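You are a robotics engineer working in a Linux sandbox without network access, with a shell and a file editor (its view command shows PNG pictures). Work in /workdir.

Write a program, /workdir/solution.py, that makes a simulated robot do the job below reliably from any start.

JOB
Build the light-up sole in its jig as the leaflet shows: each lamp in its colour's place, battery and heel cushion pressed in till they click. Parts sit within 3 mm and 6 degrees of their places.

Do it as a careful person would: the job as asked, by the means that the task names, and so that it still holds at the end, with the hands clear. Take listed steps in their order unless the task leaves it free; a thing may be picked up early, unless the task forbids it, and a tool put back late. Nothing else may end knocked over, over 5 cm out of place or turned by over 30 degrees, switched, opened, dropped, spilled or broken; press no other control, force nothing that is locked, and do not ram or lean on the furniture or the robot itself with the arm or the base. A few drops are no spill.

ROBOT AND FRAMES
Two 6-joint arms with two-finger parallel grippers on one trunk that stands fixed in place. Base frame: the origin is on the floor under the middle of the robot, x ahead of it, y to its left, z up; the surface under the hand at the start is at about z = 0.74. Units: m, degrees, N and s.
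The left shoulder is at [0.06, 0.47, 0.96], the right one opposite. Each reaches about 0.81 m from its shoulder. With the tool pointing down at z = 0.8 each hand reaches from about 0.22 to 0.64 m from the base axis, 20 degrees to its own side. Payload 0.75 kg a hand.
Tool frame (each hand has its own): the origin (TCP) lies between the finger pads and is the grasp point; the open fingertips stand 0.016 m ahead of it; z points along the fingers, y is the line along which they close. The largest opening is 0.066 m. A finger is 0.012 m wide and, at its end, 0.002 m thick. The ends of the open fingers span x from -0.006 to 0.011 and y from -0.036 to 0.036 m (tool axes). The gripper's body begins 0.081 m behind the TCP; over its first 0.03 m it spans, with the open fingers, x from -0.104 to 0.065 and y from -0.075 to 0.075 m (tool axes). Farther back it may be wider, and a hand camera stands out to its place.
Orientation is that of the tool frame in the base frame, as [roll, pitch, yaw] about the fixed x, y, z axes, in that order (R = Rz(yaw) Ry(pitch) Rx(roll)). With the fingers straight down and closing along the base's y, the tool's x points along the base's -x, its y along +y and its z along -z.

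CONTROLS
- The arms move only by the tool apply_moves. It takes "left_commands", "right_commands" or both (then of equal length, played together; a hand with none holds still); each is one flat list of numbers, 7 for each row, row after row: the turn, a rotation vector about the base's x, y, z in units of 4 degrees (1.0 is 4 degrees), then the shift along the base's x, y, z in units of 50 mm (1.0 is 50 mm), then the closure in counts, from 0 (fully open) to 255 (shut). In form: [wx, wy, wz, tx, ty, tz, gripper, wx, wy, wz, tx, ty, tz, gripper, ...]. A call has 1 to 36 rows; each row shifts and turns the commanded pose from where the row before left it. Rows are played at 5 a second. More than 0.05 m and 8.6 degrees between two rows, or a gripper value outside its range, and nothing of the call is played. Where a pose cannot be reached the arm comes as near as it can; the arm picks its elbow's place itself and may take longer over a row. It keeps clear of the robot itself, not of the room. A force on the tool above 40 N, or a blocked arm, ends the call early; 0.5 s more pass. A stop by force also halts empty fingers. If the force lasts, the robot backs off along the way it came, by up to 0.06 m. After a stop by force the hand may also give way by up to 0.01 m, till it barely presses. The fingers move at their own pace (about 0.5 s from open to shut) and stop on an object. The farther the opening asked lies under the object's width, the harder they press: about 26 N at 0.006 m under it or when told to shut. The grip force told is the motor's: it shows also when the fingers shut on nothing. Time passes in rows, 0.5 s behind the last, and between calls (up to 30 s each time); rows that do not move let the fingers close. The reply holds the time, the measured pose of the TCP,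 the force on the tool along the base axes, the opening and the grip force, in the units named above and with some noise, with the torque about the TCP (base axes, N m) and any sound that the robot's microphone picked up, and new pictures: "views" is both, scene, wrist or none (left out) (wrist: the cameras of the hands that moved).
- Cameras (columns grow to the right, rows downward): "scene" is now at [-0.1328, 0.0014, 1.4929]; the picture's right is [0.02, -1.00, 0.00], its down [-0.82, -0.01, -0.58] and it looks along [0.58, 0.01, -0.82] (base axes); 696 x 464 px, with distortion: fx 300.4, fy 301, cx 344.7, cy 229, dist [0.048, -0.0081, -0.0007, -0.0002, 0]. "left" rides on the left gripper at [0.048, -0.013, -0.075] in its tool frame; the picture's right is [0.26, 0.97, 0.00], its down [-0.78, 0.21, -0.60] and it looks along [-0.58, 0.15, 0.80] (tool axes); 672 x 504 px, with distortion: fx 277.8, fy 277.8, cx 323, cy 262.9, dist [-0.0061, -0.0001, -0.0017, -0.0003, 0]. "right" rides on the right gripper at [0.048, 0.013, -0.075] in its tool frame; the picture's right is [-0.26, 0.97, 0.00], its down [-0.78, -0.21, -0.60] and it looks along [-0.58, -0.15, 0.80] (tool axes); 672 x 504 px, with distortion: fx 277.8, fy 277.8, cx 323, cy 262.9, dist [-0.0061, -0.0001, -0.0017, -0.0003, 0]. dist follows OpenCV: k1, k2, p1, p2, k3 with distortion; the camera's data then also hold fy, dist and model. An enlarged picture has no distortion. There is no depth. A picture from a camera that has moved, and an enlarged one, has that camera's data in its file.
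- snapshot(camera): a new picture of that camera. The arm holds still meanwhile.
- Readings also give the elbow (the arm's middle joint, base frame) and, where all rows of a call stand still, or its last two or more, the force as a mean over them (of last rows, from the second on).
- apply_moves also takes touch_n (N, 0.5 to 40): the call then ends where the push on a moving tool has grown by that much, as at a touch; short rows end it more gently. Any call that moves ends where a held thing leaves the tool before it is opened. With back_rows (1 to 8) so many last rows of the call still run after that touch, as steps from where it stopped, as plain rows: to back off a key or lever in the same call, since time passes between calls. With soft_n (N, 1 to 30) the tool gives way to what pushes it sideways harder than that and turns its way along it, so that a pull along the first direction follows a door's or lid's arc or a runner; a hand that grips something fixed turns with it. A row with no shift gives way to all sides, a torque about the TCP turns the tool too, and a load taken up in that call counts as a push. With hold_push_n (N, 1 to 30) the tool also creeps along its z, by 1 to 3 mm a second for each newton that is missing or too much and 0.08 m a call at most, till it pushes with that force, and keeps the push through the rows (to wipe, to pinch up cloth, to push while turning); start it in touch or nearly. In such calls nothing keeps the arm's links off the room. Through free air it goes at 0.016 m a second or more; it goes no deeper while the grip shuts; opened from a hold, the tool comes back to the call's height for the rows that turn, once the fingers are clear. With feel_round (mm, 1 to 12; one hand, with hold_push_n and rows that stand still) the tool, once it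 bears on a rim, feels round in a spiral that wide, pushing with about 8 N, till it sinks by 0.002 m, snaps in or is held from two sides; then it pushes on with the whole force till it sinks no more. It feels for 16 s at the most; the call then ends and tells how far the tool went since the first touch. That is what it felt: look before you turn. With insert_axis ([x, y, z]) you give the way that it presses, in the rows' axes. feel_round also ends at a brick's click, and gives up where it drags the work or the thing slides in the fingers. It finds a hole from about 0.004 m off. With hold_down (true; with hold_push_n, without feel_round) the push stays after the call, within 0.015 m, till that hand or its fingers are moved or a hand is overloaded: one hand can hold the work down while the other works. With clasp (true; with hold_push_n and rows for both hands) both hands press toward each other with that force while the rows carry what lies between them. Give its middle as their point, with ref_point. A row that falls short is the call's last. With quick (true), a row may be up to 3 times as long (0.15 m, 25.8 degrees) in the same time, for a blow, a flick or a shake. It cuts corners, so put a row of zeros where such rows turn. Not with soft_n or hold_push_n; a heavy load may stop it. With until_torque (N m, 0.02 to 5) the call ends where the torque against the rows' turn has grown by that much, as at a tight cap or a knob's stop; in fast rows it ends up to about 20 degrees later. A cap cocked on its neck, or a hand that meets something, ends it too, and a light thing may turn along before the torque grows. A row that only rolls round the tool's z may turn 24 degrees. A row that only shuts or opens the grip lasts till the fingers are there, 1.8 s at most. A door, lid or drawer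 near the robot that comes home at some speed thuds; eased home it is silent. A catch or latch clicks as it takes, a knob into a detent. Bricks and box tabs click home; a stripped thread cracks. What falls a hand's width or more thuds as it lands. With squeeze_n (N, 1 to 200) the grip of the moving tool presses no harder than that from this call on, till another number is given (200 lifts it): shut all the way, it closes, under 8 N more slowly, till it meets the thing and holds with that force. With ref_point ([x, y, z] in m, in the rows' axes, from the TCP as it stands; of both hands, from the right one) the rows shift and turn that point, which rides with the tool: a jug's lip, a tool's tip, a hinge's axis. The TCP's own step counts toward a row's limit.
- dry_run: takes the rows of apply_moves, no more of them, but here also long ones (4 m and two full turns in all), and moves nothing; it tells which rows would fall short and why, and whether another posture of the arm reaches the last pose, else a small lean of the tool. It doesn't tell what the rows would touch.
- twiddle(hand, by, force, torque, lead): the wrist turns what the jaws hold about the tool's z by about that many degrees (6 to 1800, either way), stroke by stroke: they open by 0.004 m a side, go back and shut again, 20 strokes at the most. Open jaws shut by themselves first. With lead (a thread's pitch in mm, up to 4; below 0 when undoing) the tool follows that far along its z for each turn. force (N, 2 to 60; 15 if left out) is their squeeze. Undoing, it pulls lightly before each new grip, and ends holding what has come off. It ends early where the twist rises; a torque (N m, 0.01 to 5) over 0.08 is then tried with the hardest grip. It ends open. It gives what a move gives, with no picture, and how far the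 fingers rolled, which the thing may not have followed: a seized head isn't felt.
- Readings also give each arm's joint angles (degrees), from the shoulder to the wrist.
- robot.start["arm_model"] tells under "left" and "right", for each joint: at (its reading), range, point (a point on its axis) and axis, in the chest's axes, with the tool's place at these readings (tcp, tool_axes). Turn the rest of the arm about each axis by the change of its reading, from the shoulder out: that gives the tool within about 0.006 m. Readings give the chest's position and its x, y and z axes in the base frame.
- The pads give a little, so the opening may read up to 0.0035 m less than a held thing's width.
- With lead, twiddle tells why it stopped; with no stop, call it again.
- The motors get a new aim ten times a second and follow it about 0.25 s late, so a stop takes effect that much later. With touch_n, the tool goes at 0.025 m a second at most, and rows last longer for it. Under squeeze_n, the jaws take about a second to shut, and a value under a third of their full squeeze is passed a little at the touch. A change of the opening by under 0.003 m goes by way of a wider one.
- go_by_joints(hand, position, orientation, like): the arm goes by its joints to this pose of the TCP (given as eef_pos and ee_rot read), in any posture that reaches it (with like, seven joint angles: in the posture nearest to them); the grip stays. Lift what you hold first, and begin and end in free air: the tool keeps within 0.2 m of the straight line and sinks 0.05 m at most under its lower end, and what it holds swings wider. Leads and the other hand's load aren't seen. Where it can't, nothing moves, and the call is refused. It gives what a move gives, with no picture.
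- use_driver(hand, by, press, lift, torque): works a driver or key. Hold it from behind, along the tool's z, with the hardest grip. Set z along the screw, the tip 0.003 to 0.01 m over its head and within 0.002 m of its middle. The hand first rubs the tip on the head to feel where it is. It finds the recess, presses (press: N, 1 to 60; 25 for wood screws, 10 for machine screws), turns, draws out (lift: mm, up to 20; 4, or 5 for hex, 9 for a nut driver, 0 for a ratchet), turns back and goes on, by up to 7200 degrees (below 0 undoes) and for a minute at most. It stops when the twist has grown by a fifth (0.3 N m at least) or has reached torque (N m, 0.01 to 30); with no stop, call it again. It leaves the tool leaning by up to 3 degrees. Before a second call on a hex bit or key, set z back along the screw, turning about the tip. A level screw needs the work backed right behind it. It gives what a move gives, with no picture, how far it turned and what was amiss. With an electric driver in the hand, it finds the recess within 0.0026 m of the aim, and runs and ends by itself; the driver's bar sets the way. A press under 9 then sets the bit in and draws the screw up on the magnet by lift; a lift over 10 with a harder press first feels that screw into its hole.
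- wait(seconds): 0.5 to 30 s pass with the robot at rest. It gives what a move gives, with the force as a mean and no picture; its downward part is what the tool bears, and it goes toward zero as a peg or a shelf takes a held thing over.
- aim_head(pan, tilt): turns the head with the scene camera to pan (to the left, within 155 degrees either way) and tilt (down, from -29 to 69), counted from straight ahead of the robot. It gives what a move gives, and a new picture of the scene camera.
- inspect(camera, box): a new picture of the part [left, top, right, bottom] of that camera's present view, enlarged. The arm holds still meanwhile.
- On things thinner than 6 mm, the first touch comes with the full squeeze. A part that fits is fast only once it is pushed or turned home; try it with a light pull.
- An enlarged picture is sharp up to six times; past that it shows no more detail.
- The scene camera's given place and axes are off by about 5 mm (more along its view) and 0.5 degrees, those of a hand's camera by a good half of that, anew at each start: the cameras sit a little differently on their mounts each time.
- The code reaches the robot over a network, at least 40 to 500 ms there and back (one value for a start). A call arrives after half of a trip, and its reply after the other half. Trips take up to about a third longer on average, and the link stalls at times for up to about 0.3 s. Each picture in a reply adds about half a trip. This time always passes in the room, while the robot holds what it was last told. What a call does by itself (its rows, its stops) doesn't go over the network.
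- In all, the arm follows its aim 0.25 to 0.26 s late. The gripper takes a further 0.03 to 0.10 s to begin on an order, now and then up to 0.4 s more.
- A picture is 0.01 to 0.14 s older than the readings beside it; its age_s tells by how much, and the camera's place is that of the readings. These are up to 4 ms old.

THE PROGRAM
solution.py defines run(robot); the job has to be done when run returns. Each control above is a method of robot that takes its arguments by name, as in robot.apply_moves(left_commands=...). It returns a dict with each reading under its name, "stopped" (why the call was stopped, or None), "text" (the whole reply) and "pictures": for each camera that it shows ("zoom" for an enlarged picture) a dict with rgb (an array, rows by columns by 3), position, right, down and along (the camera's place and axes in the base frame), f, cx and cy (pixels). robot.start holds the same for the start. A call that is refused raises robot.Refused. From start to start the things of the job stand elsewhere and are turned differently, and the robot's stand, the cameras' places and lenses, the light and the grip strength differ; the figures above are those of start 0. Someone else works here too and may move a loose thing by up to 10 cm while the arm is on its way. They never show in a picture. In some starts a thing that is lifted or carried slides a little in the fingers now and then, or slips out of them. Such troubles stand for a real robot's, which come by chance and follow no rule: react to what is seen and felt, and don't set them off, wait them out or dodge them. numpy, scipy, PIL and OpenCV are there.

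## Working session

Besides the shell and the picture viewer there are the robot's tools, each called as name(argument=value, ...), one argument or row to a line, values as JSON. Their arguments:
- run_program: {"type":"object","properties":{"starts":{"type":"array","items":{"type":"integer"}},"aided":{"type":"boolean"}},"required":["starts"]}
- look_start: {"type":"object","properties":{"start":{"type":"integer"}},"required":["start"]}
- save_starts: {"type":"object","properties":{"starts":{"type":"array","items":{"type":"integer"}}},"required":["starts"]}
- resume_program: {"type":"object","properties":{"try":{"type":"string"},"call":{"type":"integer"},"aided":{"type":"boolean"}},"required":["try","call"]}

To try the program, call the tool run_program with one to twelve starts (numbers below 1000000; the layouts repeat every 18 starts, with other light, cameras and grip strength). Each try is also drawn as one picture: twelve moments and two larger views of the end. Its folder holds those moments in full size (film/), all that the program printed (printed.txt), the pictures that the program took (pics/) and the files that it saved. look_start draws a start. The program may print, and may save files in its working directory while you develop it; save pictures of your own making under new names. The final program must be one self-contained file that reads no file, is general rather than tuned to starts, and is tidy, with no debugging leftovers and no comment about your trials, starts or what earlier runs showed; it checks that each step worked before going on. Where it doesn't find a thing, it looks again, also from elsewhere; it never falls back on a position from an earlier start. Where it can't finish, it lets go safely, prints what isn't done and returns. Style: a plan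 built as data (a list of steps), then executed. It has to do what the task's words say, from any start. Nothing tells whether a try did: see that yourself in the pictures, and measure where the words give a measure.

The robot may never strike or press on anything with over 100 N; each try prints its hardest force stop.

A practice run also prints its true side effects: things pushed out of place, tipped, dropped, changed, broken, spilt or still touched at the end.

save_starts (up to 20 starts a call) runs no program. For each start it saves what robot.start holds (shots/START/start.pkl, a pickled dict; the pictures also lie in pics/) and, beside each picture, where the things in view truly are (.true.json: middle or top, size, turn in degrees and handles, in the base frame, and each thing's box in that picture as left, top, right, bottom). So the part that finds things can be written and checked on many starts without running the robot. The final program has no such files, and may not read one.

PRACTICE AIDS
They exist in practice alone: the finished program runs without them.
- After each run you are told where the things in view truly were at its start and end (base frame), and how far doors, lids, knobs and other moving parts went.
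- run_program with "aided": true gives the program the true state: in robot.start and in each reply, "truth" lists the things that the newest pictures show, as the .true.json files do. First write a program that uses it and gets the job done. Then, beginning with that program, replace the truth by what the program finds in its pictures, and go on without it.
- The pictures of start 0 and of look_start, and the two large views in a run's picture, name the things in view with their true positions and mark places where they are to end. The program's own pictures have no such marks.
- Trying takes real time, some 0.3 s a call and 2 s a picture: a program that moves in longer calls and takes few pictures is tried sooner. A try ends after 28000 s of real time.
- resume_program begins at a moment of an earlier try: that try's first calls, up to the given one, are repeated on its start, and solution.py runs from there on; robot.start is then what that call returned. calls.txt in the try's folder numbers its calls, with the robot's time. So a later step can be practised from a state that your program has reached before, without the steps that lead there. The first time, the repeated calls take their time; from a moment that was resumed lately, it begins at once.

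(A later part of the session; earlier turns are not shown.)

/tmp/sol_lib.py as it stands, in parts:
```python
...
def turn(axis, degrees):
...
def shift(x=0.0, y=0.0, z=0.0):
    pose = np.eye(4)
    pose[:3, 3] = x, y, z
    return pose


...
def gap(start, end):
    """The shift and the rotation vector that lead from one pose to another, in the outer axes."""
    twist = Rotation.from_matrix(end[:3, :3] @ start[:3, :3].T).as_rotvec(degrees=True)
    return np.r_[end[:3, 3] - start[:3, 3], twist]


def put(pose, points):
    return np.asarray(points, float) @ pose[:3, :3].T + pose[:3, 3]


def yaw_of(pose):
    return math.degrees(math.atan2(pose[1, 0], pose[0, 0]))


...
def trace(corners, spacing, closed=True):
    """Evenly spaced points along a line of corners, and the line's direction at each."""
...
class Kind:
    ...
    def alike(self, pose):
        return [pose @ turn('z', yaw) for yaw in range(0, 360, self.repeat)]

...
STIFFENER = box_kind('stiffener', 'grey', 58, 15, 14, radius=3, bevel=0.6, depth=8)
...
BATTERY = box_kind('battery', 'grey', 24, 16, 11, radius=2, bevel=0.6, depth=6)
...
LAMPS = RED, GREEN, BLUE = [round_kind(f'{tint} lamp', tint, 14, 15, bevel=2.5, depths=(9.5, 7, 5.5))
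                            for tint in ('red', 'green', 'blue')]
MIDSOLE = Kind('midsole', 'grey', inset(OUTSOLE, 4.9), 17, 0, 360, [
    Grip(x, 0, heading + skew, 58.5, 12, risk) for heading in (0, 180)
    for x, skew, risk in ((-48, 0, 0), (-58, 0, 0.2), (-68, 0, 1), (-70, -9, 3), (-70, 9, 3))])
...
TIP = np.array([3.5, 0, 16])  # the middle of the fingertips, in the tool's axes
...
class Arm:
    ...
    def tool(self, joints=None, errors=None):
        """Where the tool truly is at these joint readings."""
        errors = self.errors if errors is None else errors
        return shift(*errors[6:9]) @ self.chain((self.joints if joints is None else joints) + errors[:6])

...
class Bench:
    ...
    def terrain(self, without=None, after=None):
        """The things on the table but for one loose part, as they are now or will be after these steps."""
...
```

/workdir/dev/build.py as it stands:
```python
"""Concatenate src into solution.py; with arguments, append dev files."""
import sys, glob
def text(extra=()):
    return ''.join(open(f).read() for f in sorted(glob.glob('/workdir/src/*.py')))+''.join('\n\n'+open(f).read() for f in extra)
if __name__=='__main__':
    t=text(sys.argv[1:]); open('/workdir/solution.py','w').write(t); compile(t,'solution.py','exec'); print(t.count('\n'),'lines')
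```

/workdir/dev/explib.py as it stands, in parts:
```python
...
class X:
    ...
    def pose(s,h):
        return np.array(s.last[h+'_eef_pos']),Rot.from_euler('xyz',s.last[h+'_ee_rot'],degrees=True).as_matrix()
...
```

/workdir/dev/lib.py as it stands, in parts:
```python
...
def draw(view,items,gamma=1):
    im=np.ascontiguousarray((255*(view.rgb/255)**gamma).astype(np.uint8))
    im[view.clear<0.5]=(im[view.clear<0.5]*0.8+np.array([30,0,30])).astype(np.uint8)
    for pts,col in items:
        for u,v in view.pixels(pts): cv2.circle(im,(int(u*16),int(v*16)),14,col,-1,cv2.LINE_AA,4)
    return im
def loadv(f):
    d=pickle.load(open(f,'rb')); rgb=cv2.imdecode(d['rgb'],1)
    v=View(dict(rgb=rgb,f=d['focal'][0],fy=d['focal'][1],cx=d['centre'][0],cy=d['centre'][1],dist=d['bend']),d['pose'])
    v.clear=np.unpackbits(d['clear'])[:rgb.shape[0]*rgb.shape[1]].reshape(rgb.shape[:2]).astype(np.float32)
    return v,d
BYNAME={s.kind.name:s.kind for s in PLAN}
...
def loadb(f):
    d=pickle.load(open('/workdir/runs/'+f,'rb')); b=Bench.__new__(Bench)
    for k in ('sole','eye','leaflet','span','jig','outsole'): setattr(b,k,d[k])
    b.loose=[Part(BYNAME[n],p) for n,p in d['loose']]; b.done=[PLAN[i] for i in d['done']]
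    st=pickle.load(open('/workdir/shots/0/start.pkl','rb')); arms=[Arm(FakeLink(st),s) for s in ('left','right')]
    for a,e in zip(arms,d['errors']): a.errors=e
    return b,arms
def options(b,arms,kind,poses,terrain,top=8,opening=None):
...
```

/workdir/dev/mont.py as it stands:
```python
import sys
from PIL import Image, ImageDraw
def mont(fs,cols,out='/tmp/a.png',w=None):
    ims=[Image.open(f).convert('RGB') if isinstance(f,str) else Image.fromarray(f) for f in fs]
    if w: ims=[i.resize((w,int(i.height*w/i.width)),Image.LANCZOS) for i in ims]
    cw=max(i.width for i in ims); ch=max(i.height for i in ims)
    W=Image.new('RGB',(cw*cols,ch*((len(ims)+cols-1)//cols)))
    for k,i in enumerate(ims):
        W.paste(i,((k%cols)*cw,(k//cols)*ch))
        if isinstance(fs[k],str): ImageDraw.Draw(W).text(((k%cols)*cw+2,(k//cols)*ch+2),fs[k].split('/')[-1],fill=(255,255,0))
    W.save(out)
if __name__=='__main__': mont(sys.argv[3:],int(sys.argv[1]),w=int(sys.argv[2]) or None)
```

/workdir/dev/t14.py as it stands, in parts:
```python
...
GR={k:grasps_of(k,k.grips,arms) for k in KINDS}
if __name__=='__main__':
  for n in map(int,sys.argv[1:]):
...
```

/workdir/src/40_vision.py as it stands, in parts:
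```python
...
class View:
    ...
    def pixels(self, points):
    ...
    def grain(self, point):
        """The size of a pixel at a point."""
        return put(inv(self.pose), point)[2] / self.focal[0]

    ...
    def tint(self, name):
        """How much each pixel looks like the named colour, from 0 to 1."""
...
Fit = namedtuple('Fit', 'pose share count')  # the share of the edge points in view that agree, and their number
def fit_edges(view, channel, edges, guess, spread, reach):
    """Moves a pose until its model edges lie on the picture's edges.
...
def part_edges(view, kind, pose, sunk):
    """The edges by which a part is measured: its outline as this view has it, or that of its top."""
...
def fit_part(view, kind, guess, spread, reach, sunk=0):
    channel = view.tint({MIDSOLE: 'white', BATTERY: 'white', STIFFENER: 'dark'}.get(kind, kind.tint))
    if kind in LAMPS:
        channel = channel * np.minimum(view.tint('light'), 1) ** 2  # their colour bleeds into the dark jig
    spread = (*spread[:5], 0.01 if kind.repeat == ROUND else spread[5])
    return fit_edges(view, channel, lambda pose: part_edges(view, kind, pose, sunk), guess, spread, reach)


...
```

```bash
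cd /workdir && python3 dev/summ.py 025
```

```text
025_start18
 [81]  stiffener    l c6 t43 d8 s7 h(0.9 -0.0,0.0) h(1.0 -1.3,-2.7)
 [109] stiffener    l c7 t46 d8 s7 h(0.6 0.1,0.7) h(0.8 -1.1,-0.7) b(1.0 0.3,-0.1) SET n2 z-5.8
 [193] battery      l c1 t32 d6 s5 h(1.0 0.7,0.1) h(1.0 -0.1,0.8) b(1.0 0.5,-0.2) SET n1 z-3.4 PRESS snap
 [237] blue lamp    l c6 t38 d9.5 s3 h(0.4 0.4,0.3) h(1.0 -0.2,-0.2) b(1.0 0.6,-0.1) SET n1 z-4.8
 [268] red lamp     l c7 t43 d9.5 s5 h(1.0 1.5,0.2) h(1.0 -0.1,0.0) b(1.0 0.9,-0.4) SET n3 z-7.1
 [301] green lamp   r c14 t43 d5.5 s4 h(1.0 0.2,-0.0) h(1.0 0.0,0.0) b(0.9 0.2,-0.1) SET n1 z-5.6
 [443] midsole      l c4 t38 d12 s14 h(1.0 0.7,-1.6) h(1.0 0.2,-0.2) b(0.9 0.9,-0.7) SET n3 z-7.9
025_start23
 [68]  flasher modu r c4 t46 d5.5 s2 h(0.8 0.9,0.4) h(0.8 -0.0,-0.0) b(1.0 -0.1,-0.1) SET n6 z-5.0
 [167] forefoot pad r c1 t25 d8 SETBACK the forefoot pad is no longer where it was
 [421] blue lamp    r c1 t25 d9.5 s8 h(0.8 0.1,0.0) h(0.5 0.1,-0.2) b(0.9 0.2,-0.1) SET n7 z-2.5
 [462] midsole      r c5 t43 d12 s2 h(1.0 -0.4,0.5) h(0.6 -1.2,-0.1) b(0.9 -0.4,0.1) SET n7 z-0.9 h(0.9 -1.7,1.6) newcomer flasher module 0.77
 [501] flasher modu r relay c34 t50 d5.5 stray flasher module 0.72 117 [-0.49 0.22 -1.6 0.4 0.5 3.24] [-0.55 -0 s3 h(0.3 -1.3,0.5)
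 [520] flasher modu l relay c28 t25 d5.5 s5 h(1.0 0.1,0.1)
 [541] flasher modu l relay c28 t25 d5.5 s5 h(1.0 0.9,0.1)
 [562] flasher modu l relay c28 t25 d5.5 s6 h(1.0 0.7,0.1)
 [584] flasher modu l relay c28 t25 d5.5 s5 h(1.0 0.5,0.1)
 [605] flasher modu l relay c28 t25 d5.5 s7 h(1.0 0.1,0.1)
025_start24
 [44]  green lamp   l relay c12 t50 d5.5 s2 h(1.0 1.4,-0.0)
 [197] blue lamp    l c1 t18 d9.5 s5 h(1.0 0.4,0.2) h(0.8 0.0,-0.1) b(0.9 -0.2,0.9) SET n7 z-4.2
 [376] blue lamp    l c1 t25 d9.5 s4 h(0.4 0.5,0.3) h(0.5 -0.0,-0.0) b(1.0 -0.3,0.5) SET n3 z-3.6
025_start25
 [78]  stiffener    l c2 t38 d8 SETBACK the stiffener is no longer where it was SETBACK no stiffener is to be seen within reach SETBACK no stiffener is to be seen within reach SETBACK no stiffener is to be seen within reach SETBACK no stiffener is to be seen within reach SETBACK no stiffener is to be seen within reach SETBACK no stiffener is to be seen within reach SETBACK no stiffener is to be se
025_start28
 [287] green lamp   r c1 t18 d9.5 s12 h(1.0 1.1,-0.1) h(0.7 -0.1,0.0) b(0.9 -0.2,-0.2) SET n2 z-4.5
 [392] blue lamp    r c1 t25 d9.5 s7 h(0.4 0.2,-0.3) h(0.6 0.0,-0.1) b(0.9 0.2,-0.5) SET n5 z-3.4
 [448] midsole      r c2 t38 d12 s13 h(1.0 0.3,-0.2) h(0.9 -0.1,0.1) b(0.8 -0.2,-0.2) SET n5 z-7.8
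025_start30
 [47]  flasher modu l c2 t32 d5.5 s3 h(1.0 0.7,0.1) h(1.0 -0.0,-0.0) b(1.0 -0.1,0.1) SET n1 z-4.8 newcomer stiffener 0.35
 [81]  stiffener    r c4 t43 d8 s5 h(0.9 0.9,-0.4) h(0.8 -1.0,0.0) b(1.0 0.8,-0.9) SET n3 z-4.7
 [134] forefoot pad r c1 t25 d8 s10 h(1.0 -0.1,-0.1) h(1.0 -0.1,-0.1) b(1.0 0.4,-0.8) SET n3 z-4.3
 [171] battery      l c1 t25 d6 s3 h(1.0 0.1,0.2) h(1.0 0.1,-1.3) b(1.0 0.0,-0.1) snap SET n2 z-2.9
 [265] green lamp   r c2 t25 d9.5 s3 h(0.4 -0.1,-0.6) h(0.4 -0.1,-0.0) b(0.9 0.1,-1.1) SET n5 z-3.2
 [295] red lamp     r c1 t38 d9.5 s5 h(0.4 0.1,-0.3) h(1.0 -0.2,0.1) b(0.9 0.8,-0.8) SET n3 z-5.0
 [357] blue lamp    r c1 t25 d9.5 s5 h(0.9 -0.0,-0.2) h(0.4 0.0,0.1) b(0.9 0.6,-0.8) SET n2 z-3.9
 [439] heel cushion l c1 t25 d6 s4 h(1.0 0.5,0.0) SETBACK the left arm was stopped in row 19 (left hand): the held thing
 [456] heel cushion l relay c4 t18 d6 stray heel cushion 1.0 111 [-0.92 -0.21 0.24 -0.51 0.67 -0. ] [-0.78 - s4 h(1.0 -0.2,0.1)
025_start31
 [46]  flasher modu l c1 t25 d5.5 s11 h(1.0 0.5,0.3) h(1.0 0.0,0.0) b(0.9 -0.4,0.2) SET n2 z-4.4
 [243] green lamp   r relay c4 t25 d9.5 s5 h(0.4 0.8,-0.0)
 [438] midsole      l c0 t25 d12 s9 h(1.0 0.5,0.1) h(1.0 0.1,-0.0) b(0.9 -0.1,-0.2) SET n6 z-6.5
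025_start33
 [179] blue lamp    l c1 t18 d9.5 s5 h(1.0 0.3,0.2) h(1.0 0.0,-0.1) b(0.9 0.3,0.7) SET n7 z-2.0 h(0.9 -0.2,-0.0) b(0.9 0.1,0.9) SET n2 z-4.3
 [222] red lamp     l c1 t25 d9.5 s10 h(0.6 1.5,-0.0) h(0.5 -0.2,0.1) b(1.0 0.5,0.8) SET n2 z-3.9
 [414] midsole      l c1 t25 d12 s7 h(1.0 0.1,0.2) h(0.9 -1.3,2.0)
 [441] midsole      l c1 t18 d12 s7 h(1.0 0.2,-0.0) h(1.0 -0.3,0.1) b(0.9 0.6,0.6) SET n7 z-7.2
025_start37
 [47]  flasher modu l c1 t25 d5.5 SETBACK the flasher module is no longer where it was
 [270] red lamp     r relay c4 t25 d9.5 s4 h(0.4 -0.0,-0.0)
 [290] red lamp     l c2 t32 d9.5 s11 h(0.8 0.4,0.1) h(1.0 0.0,-0.0) b(1.0 1.1,0.0) SET n2 z-4.0
025_start39
 [228] red lamp     r relay c3 t25 d9.5 s4 h(0.2 -0.5,-2.1)
 [370] blue lamp    r c1 t25 d9.5 s4 h(0.4 0.5,-0.2) h(0.5 0.0,0.2) b(0.9 -0.0,-0.2) SET n3 z-3.1
025_start45
 [47]  flasher modu l c1 t25 d5.5 SETBACK the flasher module is no longer where it was
 [115] forefoot pad l c1 t32 d8 s7 h(0.9 -0.8,0.1) h(0.8 0.5,-0.0) b(1.0 -0.5,-0.2) SET n7 z-2.1 h(0.8 -0.2,0.1) b(1.0 -0.4,-0.2) SET n5 z-2.6
 [250] red lamp     l c1 t25 d9.5 s6 h(0.8 0.1,-0.0) h(0.4 0.1,-0.1) b(1.0 -0.5,-0.3) SET n1 z-3.7
 [306] red lamp     r relay c3 t25 d9.5 s5 h(0.3 0.3,-1.9)
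025_start47
 [155] battery      l c1 t25 d6 s4 h(1.0 -0.1,0.3) h(1.0 -0.1,-1.2) b(1.0 1.0,0.3) snap SET n2 z-4.5
 [212] red lamp     r c2 t32 d9.5 s3 h(0.4 0.9,-0.0) h(1.0 -0.1,-0.0) b(1.0 0.3,0.2) SET n2 z-5.5
 [239] green lamp   r c2 t25 d9.5 s4 h(0.4 0.6,-0.1) h(0.4 -0.0,-0.1) b(1.0 -0.1,-0.2) SET n2 z-2.8
 [446] heel cushion l c1 t25 d6 s4 SETBACK the jaws missed the heel cushion newcomer heel cushion 0.35
 [474] heel cushion l c2 t32 d6 s4 h(1.0 -0.0,0.3) h(1.0 0.0,0.0) b(1.0 -1.0,-0.9) snap pop SET n2 z-3.5
```

```bash
cd /workdir && awk -F'[][]' '$2>=458 && $2<=520' runs/025_start23/notes.txt | cut -c1-220; ls runs/025_start23 | grep -E 'v04[6-9]|v050'
```

```text
[459] rise flasher module 1.0 -0.69 0.63 0.64
[459] rise stiffener 0.93 -0.14 0.12 0.49
[459] rise forefoot pad 1.0 -0.85 -0.08 0.39
[459] rise battery 1.0 -0.53 -0.19 0.51
[459] rise blue lamp 1.0 0.17 0.22 0.59
[459] rise red lamp 1.0 0.03 0.07 0.4
[459] rise green lamp 1.0 -0.09 -0.08 0.49
[459] rise red lamp 1.0 -0.25 -0.22 0.48
[459] rise green lamp 0.95 -0.41 -0.4 0.23
[459] rise blue lamp 1.0 0.37 0.43 0.18
[459] DONE blue lamp
[462] rise flasher module 1.0 -0.6 0.67 0.65
[462] rise stiffener 0.94 -0.09 0.17 0.48
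[462] rise forefoot pad 1.0 -0.78 -0.02 0.37
[462] rise battery 1.0 -0.46 -0.1 0.52
[462] rise blue lamp 1.0 0.23 0.27 0.59
[462] rise red lamp 1.0 0.09 0.13 0.4
[462] rise green lamp 0.98 -0.03 -0.02 0.49
[462] rise red lamp 1.0 -0.18 -0.15 0.48
[462] rise green lamp 0.93 -0.35 -0.34 0.22
[462] rise blue lamp 1.0 0.44 0.49 0.19
[462] rise midsole 0.34 -15.89 -1.45 5.96
[462] PLAN midsole right True 5.1 58.5 tilt 43.0 12 66.0 [ 710.95 -397.03  740.  ] [   6.86   66.7    46.54  -18.62   28.39 -151.91] [30.05 67.35 40.7  47.36 58.6  99.13]
[464] loose midsole 1.0 325 [-0.74  0.02 -1.07  0.38 -0.18 -0.14]
[466]     sink 17 [-0.21  0.17 16.4   0.17  0.43 -0.33] [ 0.04  0.81 -0.29  0.44  0.87 -0.11]
[467]     sink 3 [-1.73 -0.25  0.7   0.09  0.67 -0.09] [ 0.17  0.73  0.17  0.4   0.72 -0.15]
[468] grip midsole 58.5 58.7 28.0
[469] held 0.99 245 [-0.37  0.52  0.74 -0.41  0.14  0.4 ]
[474] held 0.59 145 [-1.19 -0.09 -1.    0.87  0.08 -0.87]
[474] base 0.92 184 [-0.42  0.07 -0.29  0.4   0.17  0.09]
[476]     sink 6 [ 1.14  0.46  7.93 -0.19 -0.06 -0.13] [ 0.18  0.67 -0.41 -0.54  0.39  0.75]
[477]     sink 4 [ 0.25 -0.04  3.54 -0.37  0.24 -0.12] [ 0.21  0.94 -0.64 -0.7   0.59  1.05]
[478]     sink 3 [-0.   -0.07  3.31 -0.34  0.31 -0.12] [ 0.2   0.86 -0.61 -0.68  0.63  1.16]
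[479]     sink 2.5 [ 0.04 -0.05  3.29 -0.34  0.27 -0.09] [ 0.2   0.74 -0.46 -0.68  0.56  1.13]
[480]     bear 1.5 [-0.05  0.49  0.08 -0.09  0.04 -0.2 ] [-12.7  -5.9   7.8]
[481]     bear 1.5 [-0.46  1.09 -1.13 -0.04  0.21 -0.21] [-0.6  2.4  7.1]
[482]     bear 1.5 [-0.57  1.02 -1.09 -0.18  0.13 -0.08] [-3.3  0.2  6.7]
[483]     bear 1.5 [-0.92  0.95 -1.5  -0.01  0.36 -0.26] [-7.9 -2.8  6.9]
[484]     bear 1.5 [-1.07  1.   -1.53  0.01  0.41 -0.27] [-9.4 -3.4  8.7]
[485]     bear 1.5 [-1.1   1.03 -1.37  0.01  0.38  0.21] [5.5 6.2 7.3]
[486]     bear 1.5 [-0.78  0.63 -0.86 -0.06  0.18  0.55] [-7.7 -0.1  6.2]
[486] SET midsole 9 [-0.78  0.63 -0.86 -0.06  0.18  0.55]
[489] held 0.94 225 [-1.69  1.57 -2.22  0.93 -1.38 -0.47]
[494]     sink 4 [-0.02  0.41  6.25  0.23  0.14 -0.11] [ 0.16  0.3   0.28  0.54  0.46 -0.31]
[495]     bear 1.5 [-0.23  0.01 -0.25  0.17  0.02 -0.17] [-3.8 -1.1  9. ]
[501] rise flasher module 1.0 2.3 7.23 1.49
[501] rise stiffener 0.93 -0.32 0.66 1.09
[501] rise forefoot pad 1.0 -0.01 0.18 0.25
[501] rise battery 1.0 2.12 5.1 2.32
[501] rise blue lamp 0.88 0.02 0.06 0.08
[501] rise red lamp 1.0 0.1 0.13 0.19
[501] rise green lamp 1.0 0.48 0.48 0.18
[501] rise red lamp 1.0 0.06 0.1 0.31
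[501] rise green lamp 0.98 -0.32 -0.31 0.33
[501] rise blue lamp 1.0 0.15 0.19 0.26
[501] rise flasher module 1.0 2.3 7.23 1.49
[501] newcomer flasher module 0.77
[501] PLAN flasher module right False 34.42 34 tilt 50.0 5.5 47 [547.07   7.27 762.  ] [ 31.15  69.34  39.45  55.95  55.02 -84.33] [  47.17   62.4    58.7    57.54   71.27 -114.23]
[503] stray flasher module 0.72 117 [-0.49  0.22 -1.6   0.4   0.5   3.24] [-0.55 -0.44 -1.14]
[505]     sink 10.5 [ 0.02 -0.23  7.35 -0.14 -0.6  -1.15] [ 0.1   1.05 -0.27 -0.38  0.36  0.57]
[506]     sink 3 [ 0.31  0.47  2.2   0.08 -1.32 -1.51] [-0.01  0.93 -0.23 -0.25  0.23  0.62]
[507]     sink 1 [ 0.57  0.27  0.43  0.21 -2.1  -1.12] [ 0.23  0.89 -0.11 -0.08  0.09  0.08]
[508] grip flasher module 34 33.0 28.4
[509] held 0.33 35 [-1.33  0.5   1.83 -3.43  0.15 -2.5 ]
[513]     sink 4 [-0.21 -0.49  6.36 -0.13  0.14 -0.17] [ 0.15  0.09  0.7  -0.06  0.11  0.34]
[514]     bear 1.5 [-0.42  1.22  3.17  0.02  0.22 -0.41] [-1.5 -3.7 10.9]
[520] rise stiffener 0.92 -1.51 -0.49 0.95
[520] rise forefoot pad 1.0 -0.17 0.2 0.32
[520] rise blue lamp 0.9 -0.13 -0.09 0.16
[520] rise red lamp 1.0 -0.07 -0.03 0.2
[520] rise green lamp 1.0 0.33 0.34 0.19
[520] rise red lamp 1.0 -0.02 0.01 0.25
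[520] rise green lamp 0.95 -0.29 -0.29 0.26
[520] rise blue lamp 1.0 0.3 0.36 0.13
[520] rise flasher module 0.0 0.0 0.0 0.0
[520] PLAN flasher module left False 28.02 42 tilt 25.0 5.5 55 [303.17  60.41 740.  ] [48.74 45.49 83.68 26.87 58.79 69.51] [49.07 44.05 86.7  28.31 55.34 72.75]
v0460_scene.pkl
v0461_scene.pkl
v0462_check.pkl
v0462_scene.pkl
v0464_right.pkl
v0469_right.pkl
v0474_hover.pkl
v0474_right.pkl
v0489_hover.pkl
v0489_right.pkl
v0499_scene.pkl
v0500_scene.pkl
v0501_check.pkl
v0501_scene.pkl
v0503_right.pkl
v0509_right.pkl
```

```bash
cd /workdir/dev && python3 - <<'E'
from lib import *
ims=[]
for f in ('025_start23/v0474_hover','025_start23/v0489_hover'):
    v,d=loadv(f'/workdir/runs/{f}.pkl'); p=d['tool']@d['held']
    ims.append(draw(v,[(put(p,part_edges(v,MIDSOLE,p,0)[0]),(255,0,255))]))
for f in ('025_start23/v0501_check',):
    v,d=loadv(f'/workdir/runs/{f}.pkl'); ims.append(v.rgb.astype(np.uint8))
v,d=loadv(f'/workdir/runs/025_start23/v0469_right.pkl'); ims.append(v.rgb.astype(np.uint8))
mont(ims,2,w=800)
E
```

```text
(no output)
```

View /tmp/a.png

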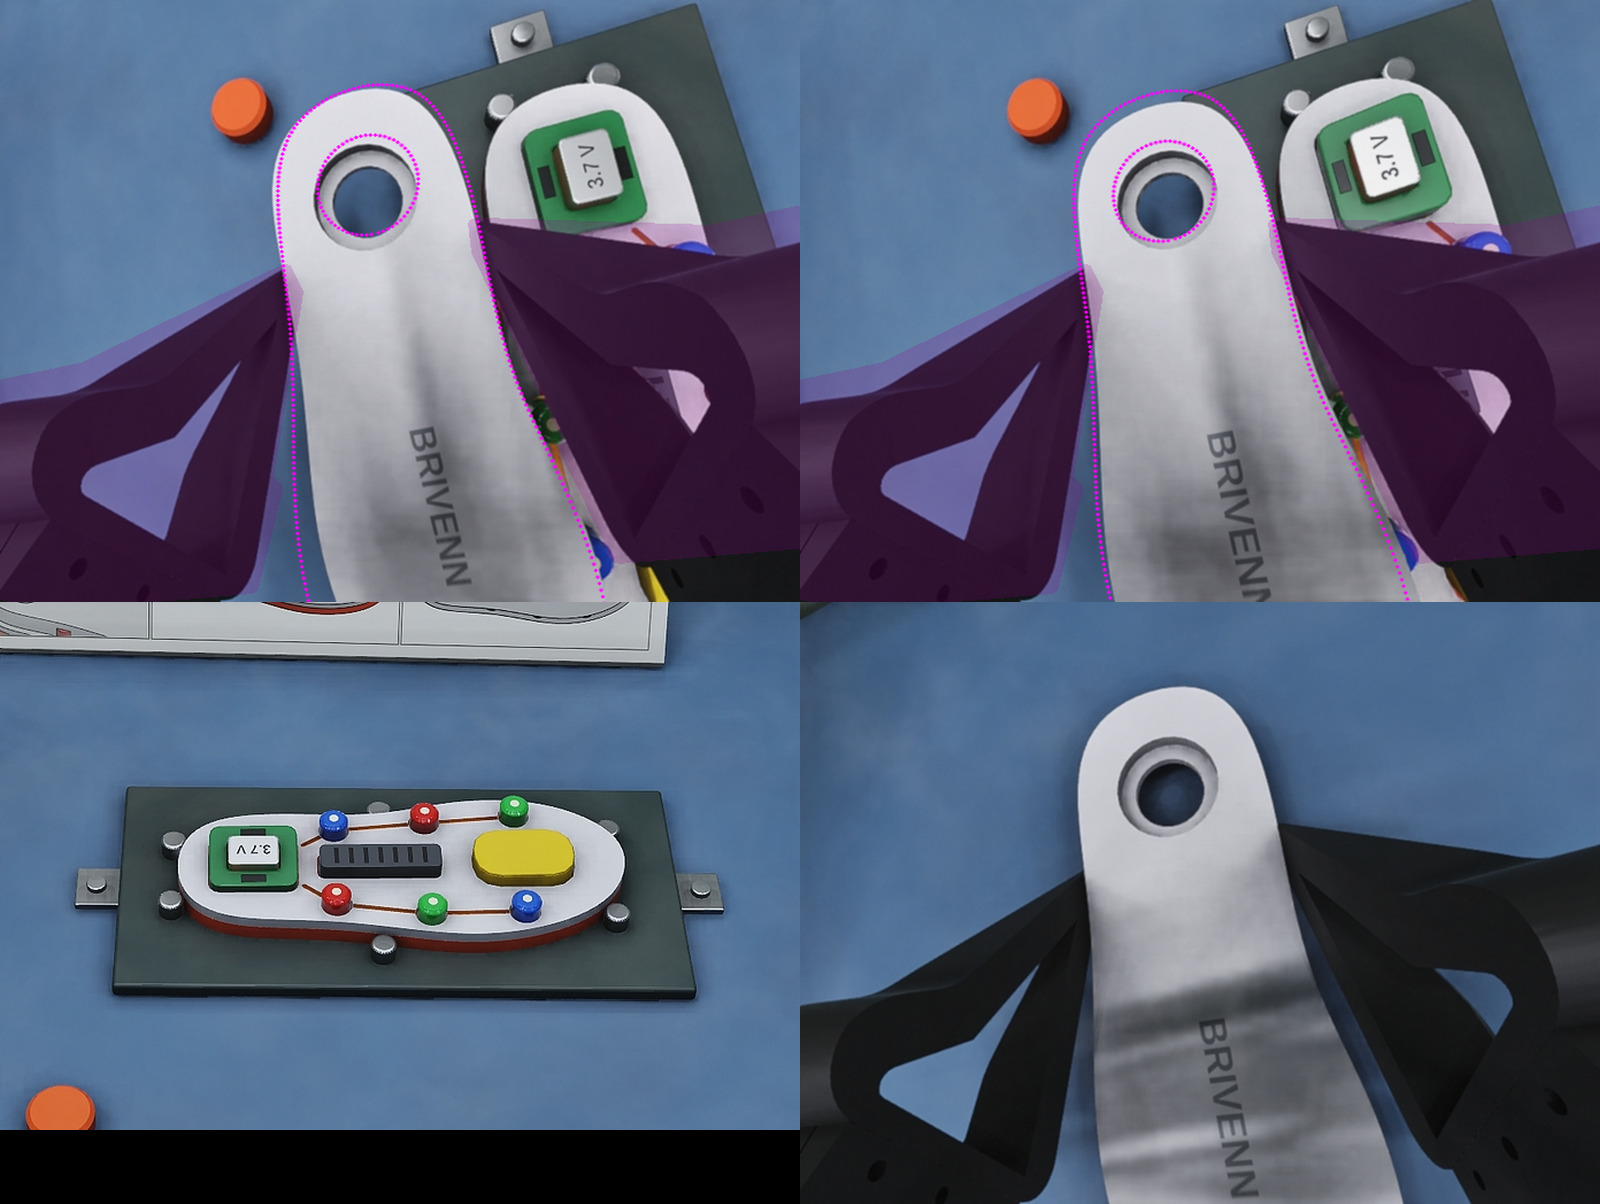

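```bash
cd /workdir/dev && cat > t20.py <<'E'
from lib import *
import re
def hovers(pat):
    for f in sorted(glob.glob(f'/workdir/runs/{pat}/v*_hover.pkl')):
        v,d=loadv(f); yield f[14:-10],v,d,BYNAME[d['kind']]
if __name__=='__main__':
    ims=[]
    for name,v,d,kind in hovers('02[25]*'):
        p=d['tool']@d['held']
        fit=fit_part(v,kind,p,(2,2,.2,.4,.4,3),2); g=gap(d['held'],inv(d['tool'])@fit.pose)
        if norm(g[:3])>0.8 or (fit.share<0.7 and kind not in LAMPS):
            print(name,kind.name,round(fit.share,2),g)
            im=draw(v,[(put(p,part_edges(v,kind,p,0)[0]),(255,0,255)),(put(fit.pose,part_edges(v,kind,fit.pose,0)[0]),(0,255,255))])
            if kind is not MIDSOLE:
                u=v.pixels(put(p,(0,0,8))).astype(int); r=int((kind.radius+10)/v.grain(p[:3,3]))
                im=cv2.getRectSubPix(im,(int(2.6*r),2*r),tuple(map(float,u)))
            im=cv2.resize(im,(520,400)); cv2.putText(im,name,(5,20),0,.6,(255,255,0),2); ims.append(im)
    mont(ims,4,w=500)
E
python3 t20.py
```

```text
022_start18/v0093 stiffener 0.8 [-1.09  0.59 -1.15  0.09 -0.12 -0.16]
022_start20/v0084 stiffener 0.7 [-0.07  0.07 -0.01  0.27  0.   -0.64]
022_start35/v0093 stiffener 0.68 [-0.05 -0.19 -0.02 -0.02  0.09 -0.01]
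025_start18/v0098 stiffener 0.96 [-1.29 -2.69 -1.3  -0.01 -0.45 -0.06]
025_start18/v0127 stiffener 0.83 [-1.08 -0.69 -1.13  0.21 -0.14 -0.19]
025_start18/v0208 battery 1.0 [-0.08  0.82 -0.07 -0.35  0.01  0.62]
025_start23/v0474 midsole 0.59 [-1.19 -0.09 -1.    0.87  0.08 -0.87]
025_start23/v0489 midsole 0.94 [-1.69  1.57 -2.22  0.93 -1.38 -0.47]
025_start30/v0096 stiffener 0.82 [-1.01  0.   -0.93 -0.07 -0.06 -0.04]
025_start30/v0184 battery 1.0 [ 0.08 -1.31  0.07 -0.07  0.01  0.14]
025_start33/v0430 midsole 0.88 [-1.3   1.99  1.22  0.61  1.83 -1.9 ]
025_start39/v0090 stiffener 0.69 [-0.2  -0.17 -0.15  0.01 -0.05 -0.01]
025_start45/v0097 stiffener 0.63 [-0.2   0.06 -0.18  0.18 -0.09 -0.86]
025_start45/v0134 forefoot pad 0.85 [ 0.53 -0.03  0.63  0.18 -0.15 -0.31]
025_start47/v0087 stiffener 0.63 [-0.11  0.41 -0.16  0.58  0.07 -0.46]
025_start47/v0169 battery 1.0 [-0.06 -1.17 -0.01 -0.19  0.    0.39]
```

View /tmp/a.png

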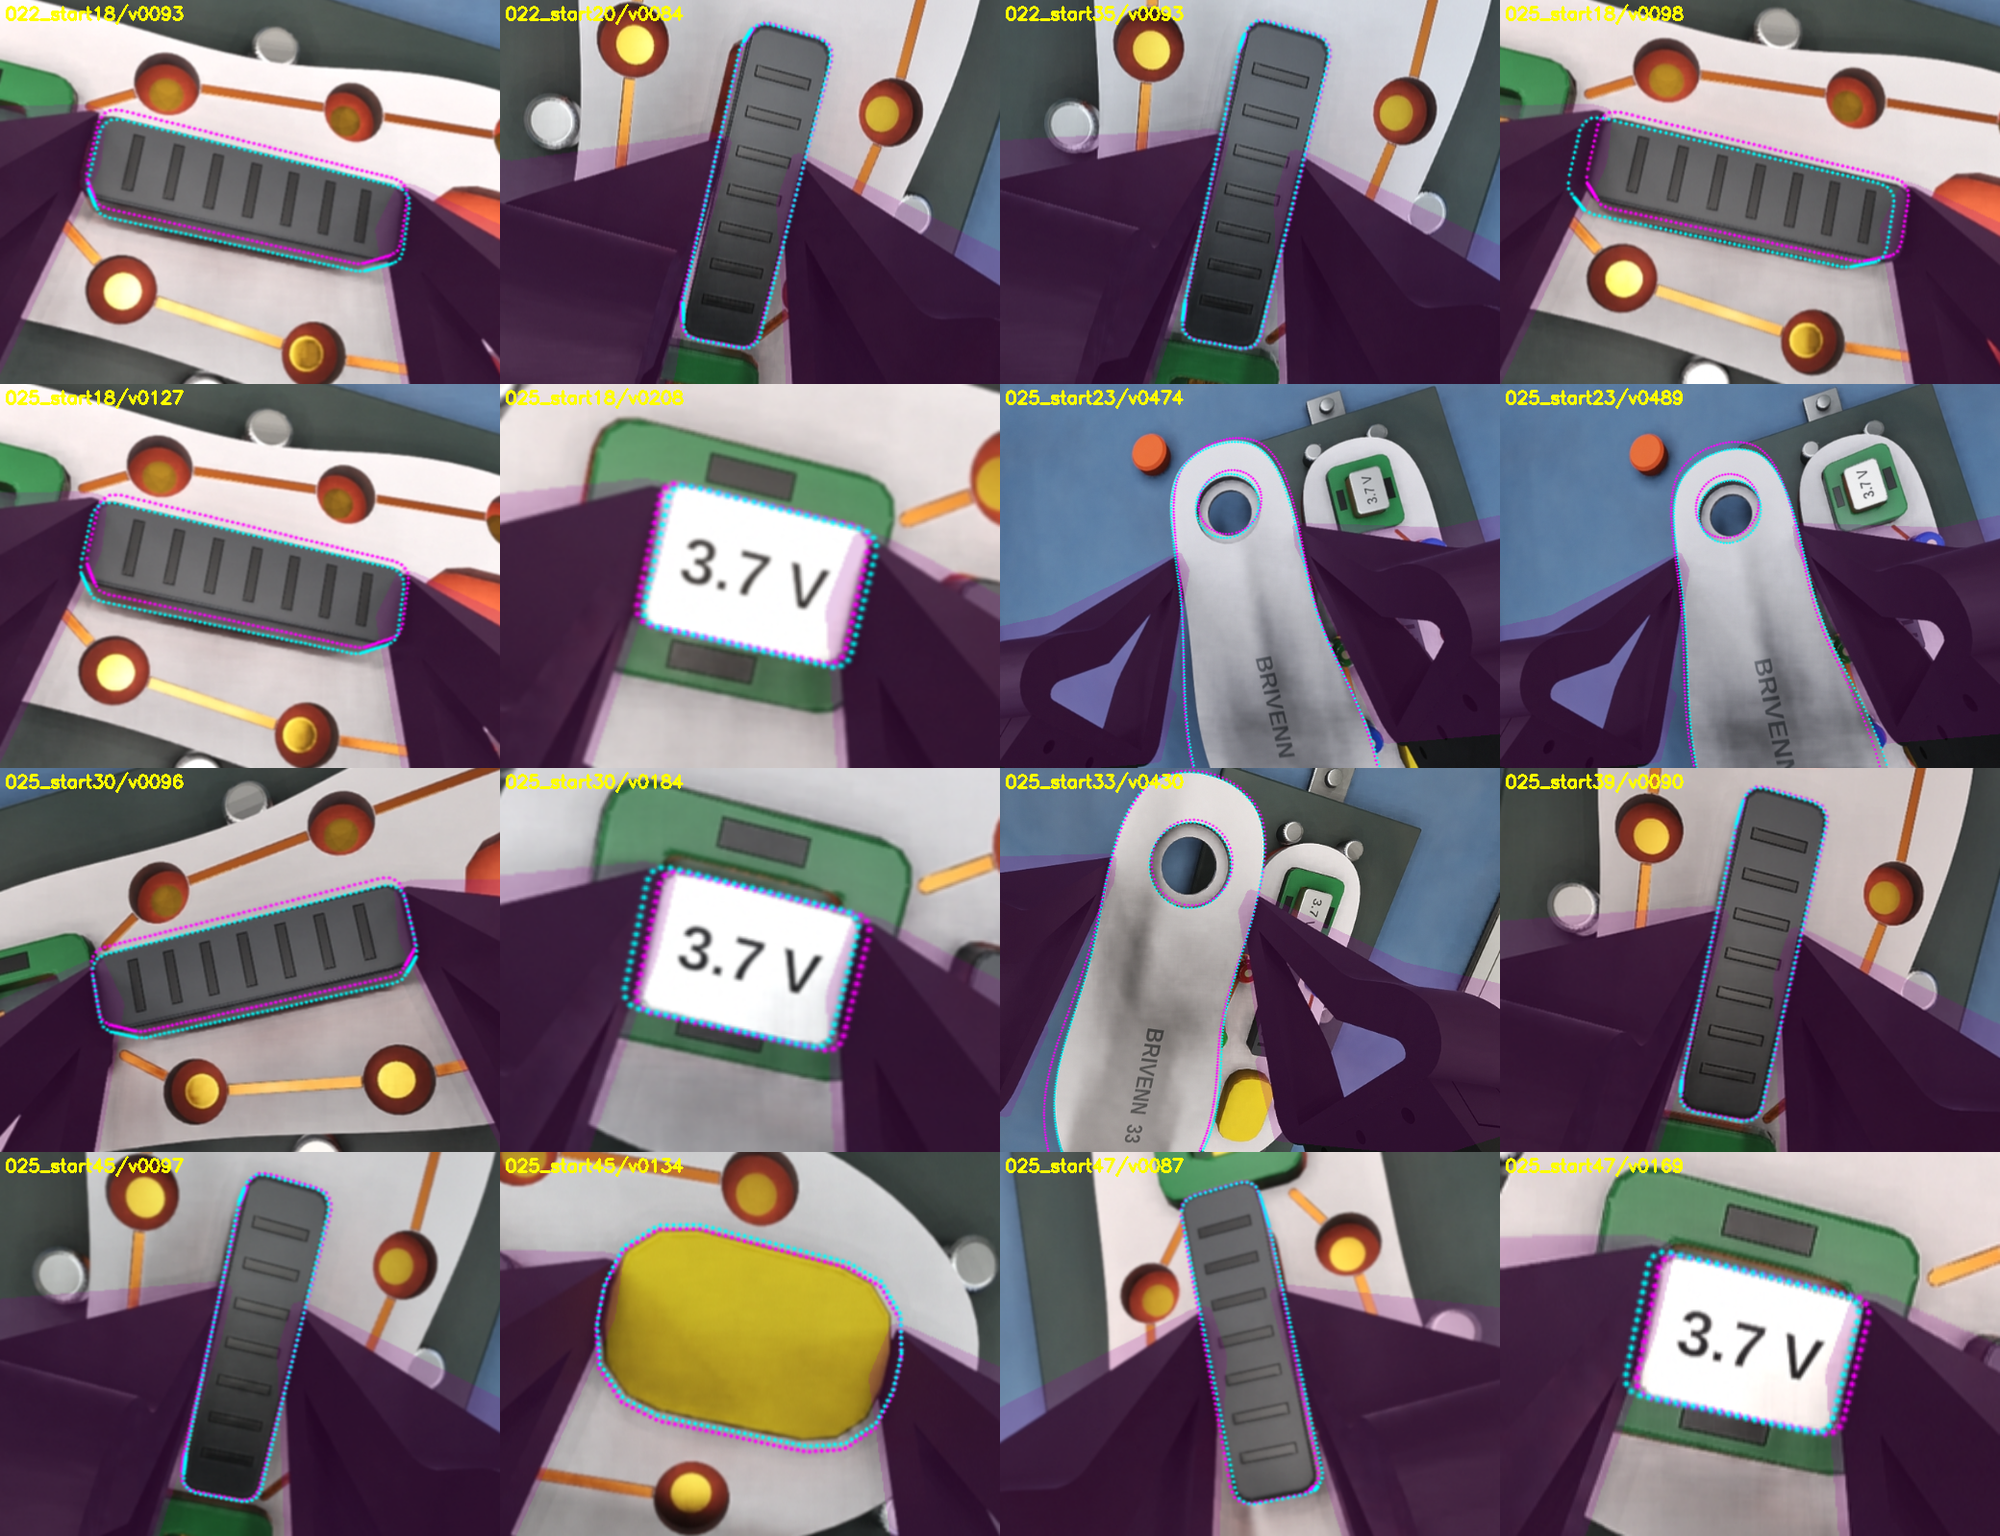

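```bash
cd /workdir/dev && cat > t21.py <<'E'
from t20 import *
def fit_about(view,kind,guess,pivot,spread,reach):
    channel = view.tint({MIDSOLE: 'white', BATTERY: 'white', STIFFENER: 'dark'}.get(kind, kind.tint))
    if kind in LAMPS: channel = channel * np.minimum(view.tint('light'), 1) ** 2
    off=inv(pivot)@guess
    def edges(pose):
        p,dd=part_edges(view,kind,pose@off,0); return put(off,p),dd@off[:3,:3].T
    f=fit_edges(view,channel,edges,pivot,spread,reach)
    return Fit(f.pose@off,f.share,f.count),f.pose
def pivot_of(tool):
    y=tool[:3,1]; x=np.cross(y,(0,0,1)); x/=norm(x); P=shift(*put(tool,TIP-(0,0,4))); P[:3,:3]=np.c_[x,y,np.cross(x,y)]; return P
if __name__=='__main__':
  for name,v,d,kind in hovers('02[125]*'):
    if kind is not MIDSOLE: continue
    p=d['tool']@d['held']; P=pivot_of(d['tool']); out=[]
    for dx,pitch in itertools.product((0,-3,3),(0,-5,5)):
        m=P@shift(dx)@turn('y',pitch)
        f,Q=fit_about(v,kind,m@inv(P)@p,m,(4,.4,3,1,6,3),3)
        out.append((f.count,f.share,gap(np.eye(4),inv(P)@Q)))
    best=max(out,key=lambda o:o[0])
    print(name,'grip x',round(put(inv(p),P[:3,3])[0]),'heading',round(yaw_of(inv(p)@P)),out[0][0],round(out[0][1],2),out[0][2],'|',best[0],round(best[1],2),best[2])
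E
python3 t21.py
```

```text
021_start13/v0471 grip x -57 heading -180 211 1.0 [-0.12  0.01  0.08 -0.08 -0.12  0.19] | 211 1.0 [-0.12  0.01  0.08 -0.08 -0.12  0.19]
021_start18/v0437 grip x -92 heading -95 154 0.97 [ 0.   -0.    0.15 -0.24  0.32 -0.03] | 155 0.97 [ 0.01  0.    0.09 -0.13  0.24 -0.03]
021_start19/v0435 grip x -57 heading 180 209 1.0 [-0.02  0.03 -0.32  0.45  0.22  0.01] | 209 1.0 [-0.02  0.03 -0.32  0.45  0.22  0.01]
021_start26/v0508 grip x -57 heading -180 209 1.0 [-0.03  0.02 -0.21  0.32  0.03  0.01] | 209 1.0 [-0.03  0.02 -0.21  0.32  0.03  0.01]
021_start26/v0523 grip x -57 heading -180 208 1.0 [-0.07  0.01 -0.05  0.16  0.03  0.24] | 208 1.0 [-0.07  0.01 -0.05  0.16  0.03  0.24]
021_start27/v0472 grip x -56 heading 180 208 1.0 [-0.12 -0.07  0.41 -0.66  0.49  0.15] | 208 1.0 [-0.12 -0.07  0.41 -0.66  0.49  0.15]
021_start29/v0462 grip x -59 heading -180 223 0.99 [-0.07  0.03 -0.15  0.49  0.09  0.01] | 223 0.99 [-0.07  0.03 -0.15  0.49  0.09  0.01]
022_start20/v0398 grip x -57 heading 180 217 1.0 [ 0.01  0.   -0.08  0.07 -0.08 -0.01] | 217 1.0 [ 0.01  0.   -0.08  0.07 -0.08 -0.01]
022_start22/v0442 grip x -59 heading 180 212 1.0 [-0.06  0.02 -0.07  0.26  0.49  0.08] | 212 1.0 [-0.06  0.02 -0.07  0.26  0.49  0.08]
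022_start26/v0417 grip x -58 heading -180 202 0.99 [-0.03  0.01 -0.09  0.09 -0.04 -0.  ] | 202 0.99 [-0.03  0.01 -0.09  0.09 -0.04 -0.  ]
022_start32/v0434 grip x -57 heading -180 212 0.99 [-0.03  0.04 -0.14  0.11 -0.12 -0.02] | 212 0.99 [-0.03  0.04 -0.14  0.11 -0.12 -0.02]
022_start34/v0447 grip x -56 heading -180 210 1.0 [-0.11 -0.03  0.2  -0.51  0.65  0.16] | 210 1.0 [-0.11 -0.03  0.2  -0.51  0.65  0.16]
022_start35/v0430 grip x -56 heading -179 208 1.0 [-0.03  0.   -0.02 -0.08 -0.09  0.  ] | 208 1.0 [-0.03  0.   -0.02 -0.08 -0.09  0.  ]
025_start18/v0469 grip x -70 heading -172 217 1.0 [-0.16  0.01 -0.   -0.12  0.18  0.21] | 217 1.0 [-0.16  0.01 -0.   -0.12  0.18  0.21]
025_start23/v0474 grip x -47 heading 0 242 0.94 [ 4.25 -0.22 -0.39 -0.05  5.68  2.29] | 242 0.94 [ 4.25 -0.22 -0.39 -0.05  5.68  2.29]
025_start23/v0489 grip x -48 heading -1 226 0.94 [ 2.52  0.82 -0.51 -0.17 -1.47  1.  ] | 227 0.94 [ 2.52  0.82 -0.52 -0.25 -1.49  0.99]
025_start24/v0449 grip x -56 heading -180 210 1.0 [ 0.02 -0.   -0.14 -0.02 -0.13 -0.03] | 210 1.0 [ 0.02 -0.   -0.14 -0.02 -0.13 -0.03]
025_start28/v0471 grip x -59 heading 0 224 0.95 [ 0.13  0.01  0.04  0.24 -0.09  0.04] | 224 0.95 [ 0.13  0.01  0.04  0.24 -0.09  0.04]
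025_start30/v0422 grip x -57 heading -180 225 0.98 [-0.06  0.    0.27 -0.67  0.67  0.19] | 225 0.98 [-0.06  0.    0.27 -0.67  0.67  0.19]
025_start31/v0457 grip x -56 heading -180 210 0.99 [-0.05 -0.02  0.06 -0.19  0.21  0.04] | 210 0.99 [-0.05 -0.02  0.06 -0.19  0.21  0.04]
025_start33/v0430 grip x -60 heading 0 251 0.89 [ 1.09 -0.12  0.09  0.02  2.1   1.93] | 251 0.89 [ 1.09 -0.12  0.09  0.02  2.1   1.93]
025_start33/v0459 grip x -57 heading -180 210 1.0 [ 0.14  0.04 -0.39  0.54 -0.47 -0.05] | 210 1.0 [ 0.14  0.04 -0.39  0.54 -0.47 -0.05]
025_start37/v0497 grip x -57 heading 179 205 1.0 [-0.02  0.01 -0.26  0.56 -0.36 -0.06] | 205 1.0 [-0.02  0.01 -0.26  0.56 -0.36 -0.06]
025_start39/v0439 grip x -57 heading 180 201 1.0 [-0.09  0.02 -0.01  0.12  0.1   0.12] | 201 1.0 [-0.09  0.02 -0.01  0.12  0.1   0.12]
025_start45/v0467 grip x -56 heading -179 207 1.0 [-0.13 -0.04  0.48 -0.56  0.65  0.29] | 207 1.0 [-0.13 -0.04  0.48 -0.56  0.65  0.29]
025_start47/v0427 grip x -58 heading -180 211 1.0 [-0.06  0.02 -0.15  0.51 -0.23 -0.04] | 211 1.0 [-0.06  0.02 -0.15  0.51 -0.23 -0.04]
```

```bash
cd /workdir/dev && ls ../runs/025_start25 | grep -E '^b|v008' | tr '\n' ' ' && python3 - <<'E'
from lib import *
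b,arms=loadb('025_start25/b0087.pkl')
print(b.leaflet[0][[0,1]],b.sole[:3,3])
p=[p for p in b.loose if p.kind is STIFFENER][0]; print(p.pose[:3,3],yaw_of(p.pose))
options(b,arms,STIFFENER,STIFFENER.alike(p.pose),b.terrain(without=p),top=10)
v,_=loadv('/workdir/runs/025_start25/v0086_scene.pkl'); v2,_=loadv('/workdir/runs/025_start25/v0080_left.pkl')
mont([draw(v,[(trace(b.leaflet[0][[0,1]],3,False)[0],(255,0,255))]),draw(v2,[(trace(b.leaflet[0][[0,1]],3,False)[0],(255,0,255))])],2,w=800)
E
```

```text
b0011.pkl b0044.pkl b0047.pkl b0075.pkl b0078.pkl b0087.pkl b0090.pkl b0093.pkl b0096.pkl b0099.pkl b0102.pkl b0105.pkl b0108.pkl v0082_left.pkl v0085_scene.pkl v0086_scene.pkl v0087_check.pkl v0087_scene.pkl v0088_scene.pkl v0089_scene.pkl [[ 734. -186.  740.]
 [ 731.  253.  740.]] [553.18  27.46 762.  ]
[683.53  90.44 740.  ] 165.5043749623678
2.69 left 50 inf (0, 15, 5.5) -14 [ 34.72  70.8   40.15 -36.72  27.86  52.04] -0.9 8.5
2.69 left 50 inf (0, 15, 5.5) -14 [ 34.72  70.8   40.15 -36.72  27.86  52.04] -0.9 8.5
5.54 left 50 inf (0, 15, 8) -14 [ 34.72  71.15  39.94 -36.89  27.76  52.22] -3.4 6.0
5.54 left 50 inf (0, 15, 8) -14 [ 34.72  71.15  39.94 -36.89  27.76  52.22] -3.4 6.0
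6.19 left 44 inf (0, 15, 5.5) -14 [ 34.17  75.69  26.91 -21.74  39.38  36.71] 9.7 8.5
6.19 left 44 inf (0, 15, 5.5) -14 [ 34.17  75.69  26.91 -21.74  39.38  36.71] 9.7 8.5
6.57 left 44 inf (0, 15, 8) -14 [ 34.17  76.07  26.61 -21.79  39.3   36.76] 7.2 6.0
6.57 left 44 inf (0, 15, 8) -14 [ 34.17  76.07  26.61 -21.79  39.3   36.76] 7.2 6.0
9.16 left 18 4 (0, 15, 5.5) -14 [  31.85   78.66   12.2    -4.23   73.85 -158.04] 54.4 8.5
9.16 left 18 4 (0, 15, 5.5) -14 [  31.85   78.66   12.2    -4.23   73.85 -158.04] 54.4 8.5Traceback (most recent call last):
  File "<stdin>", line 6, in <module>
  File "/workdir/dev/lib.py", line 14, in loadv
    d=pickle.load(open(f,'rb')); rgb=cv2.imdecode(d['rgb'],1)
                  ~~~~^^^^^^^^
FileNotFoundError: [Errno 2] No such file or directory: '/workdir/runs/025_start25/v0080_left.pkl'
```

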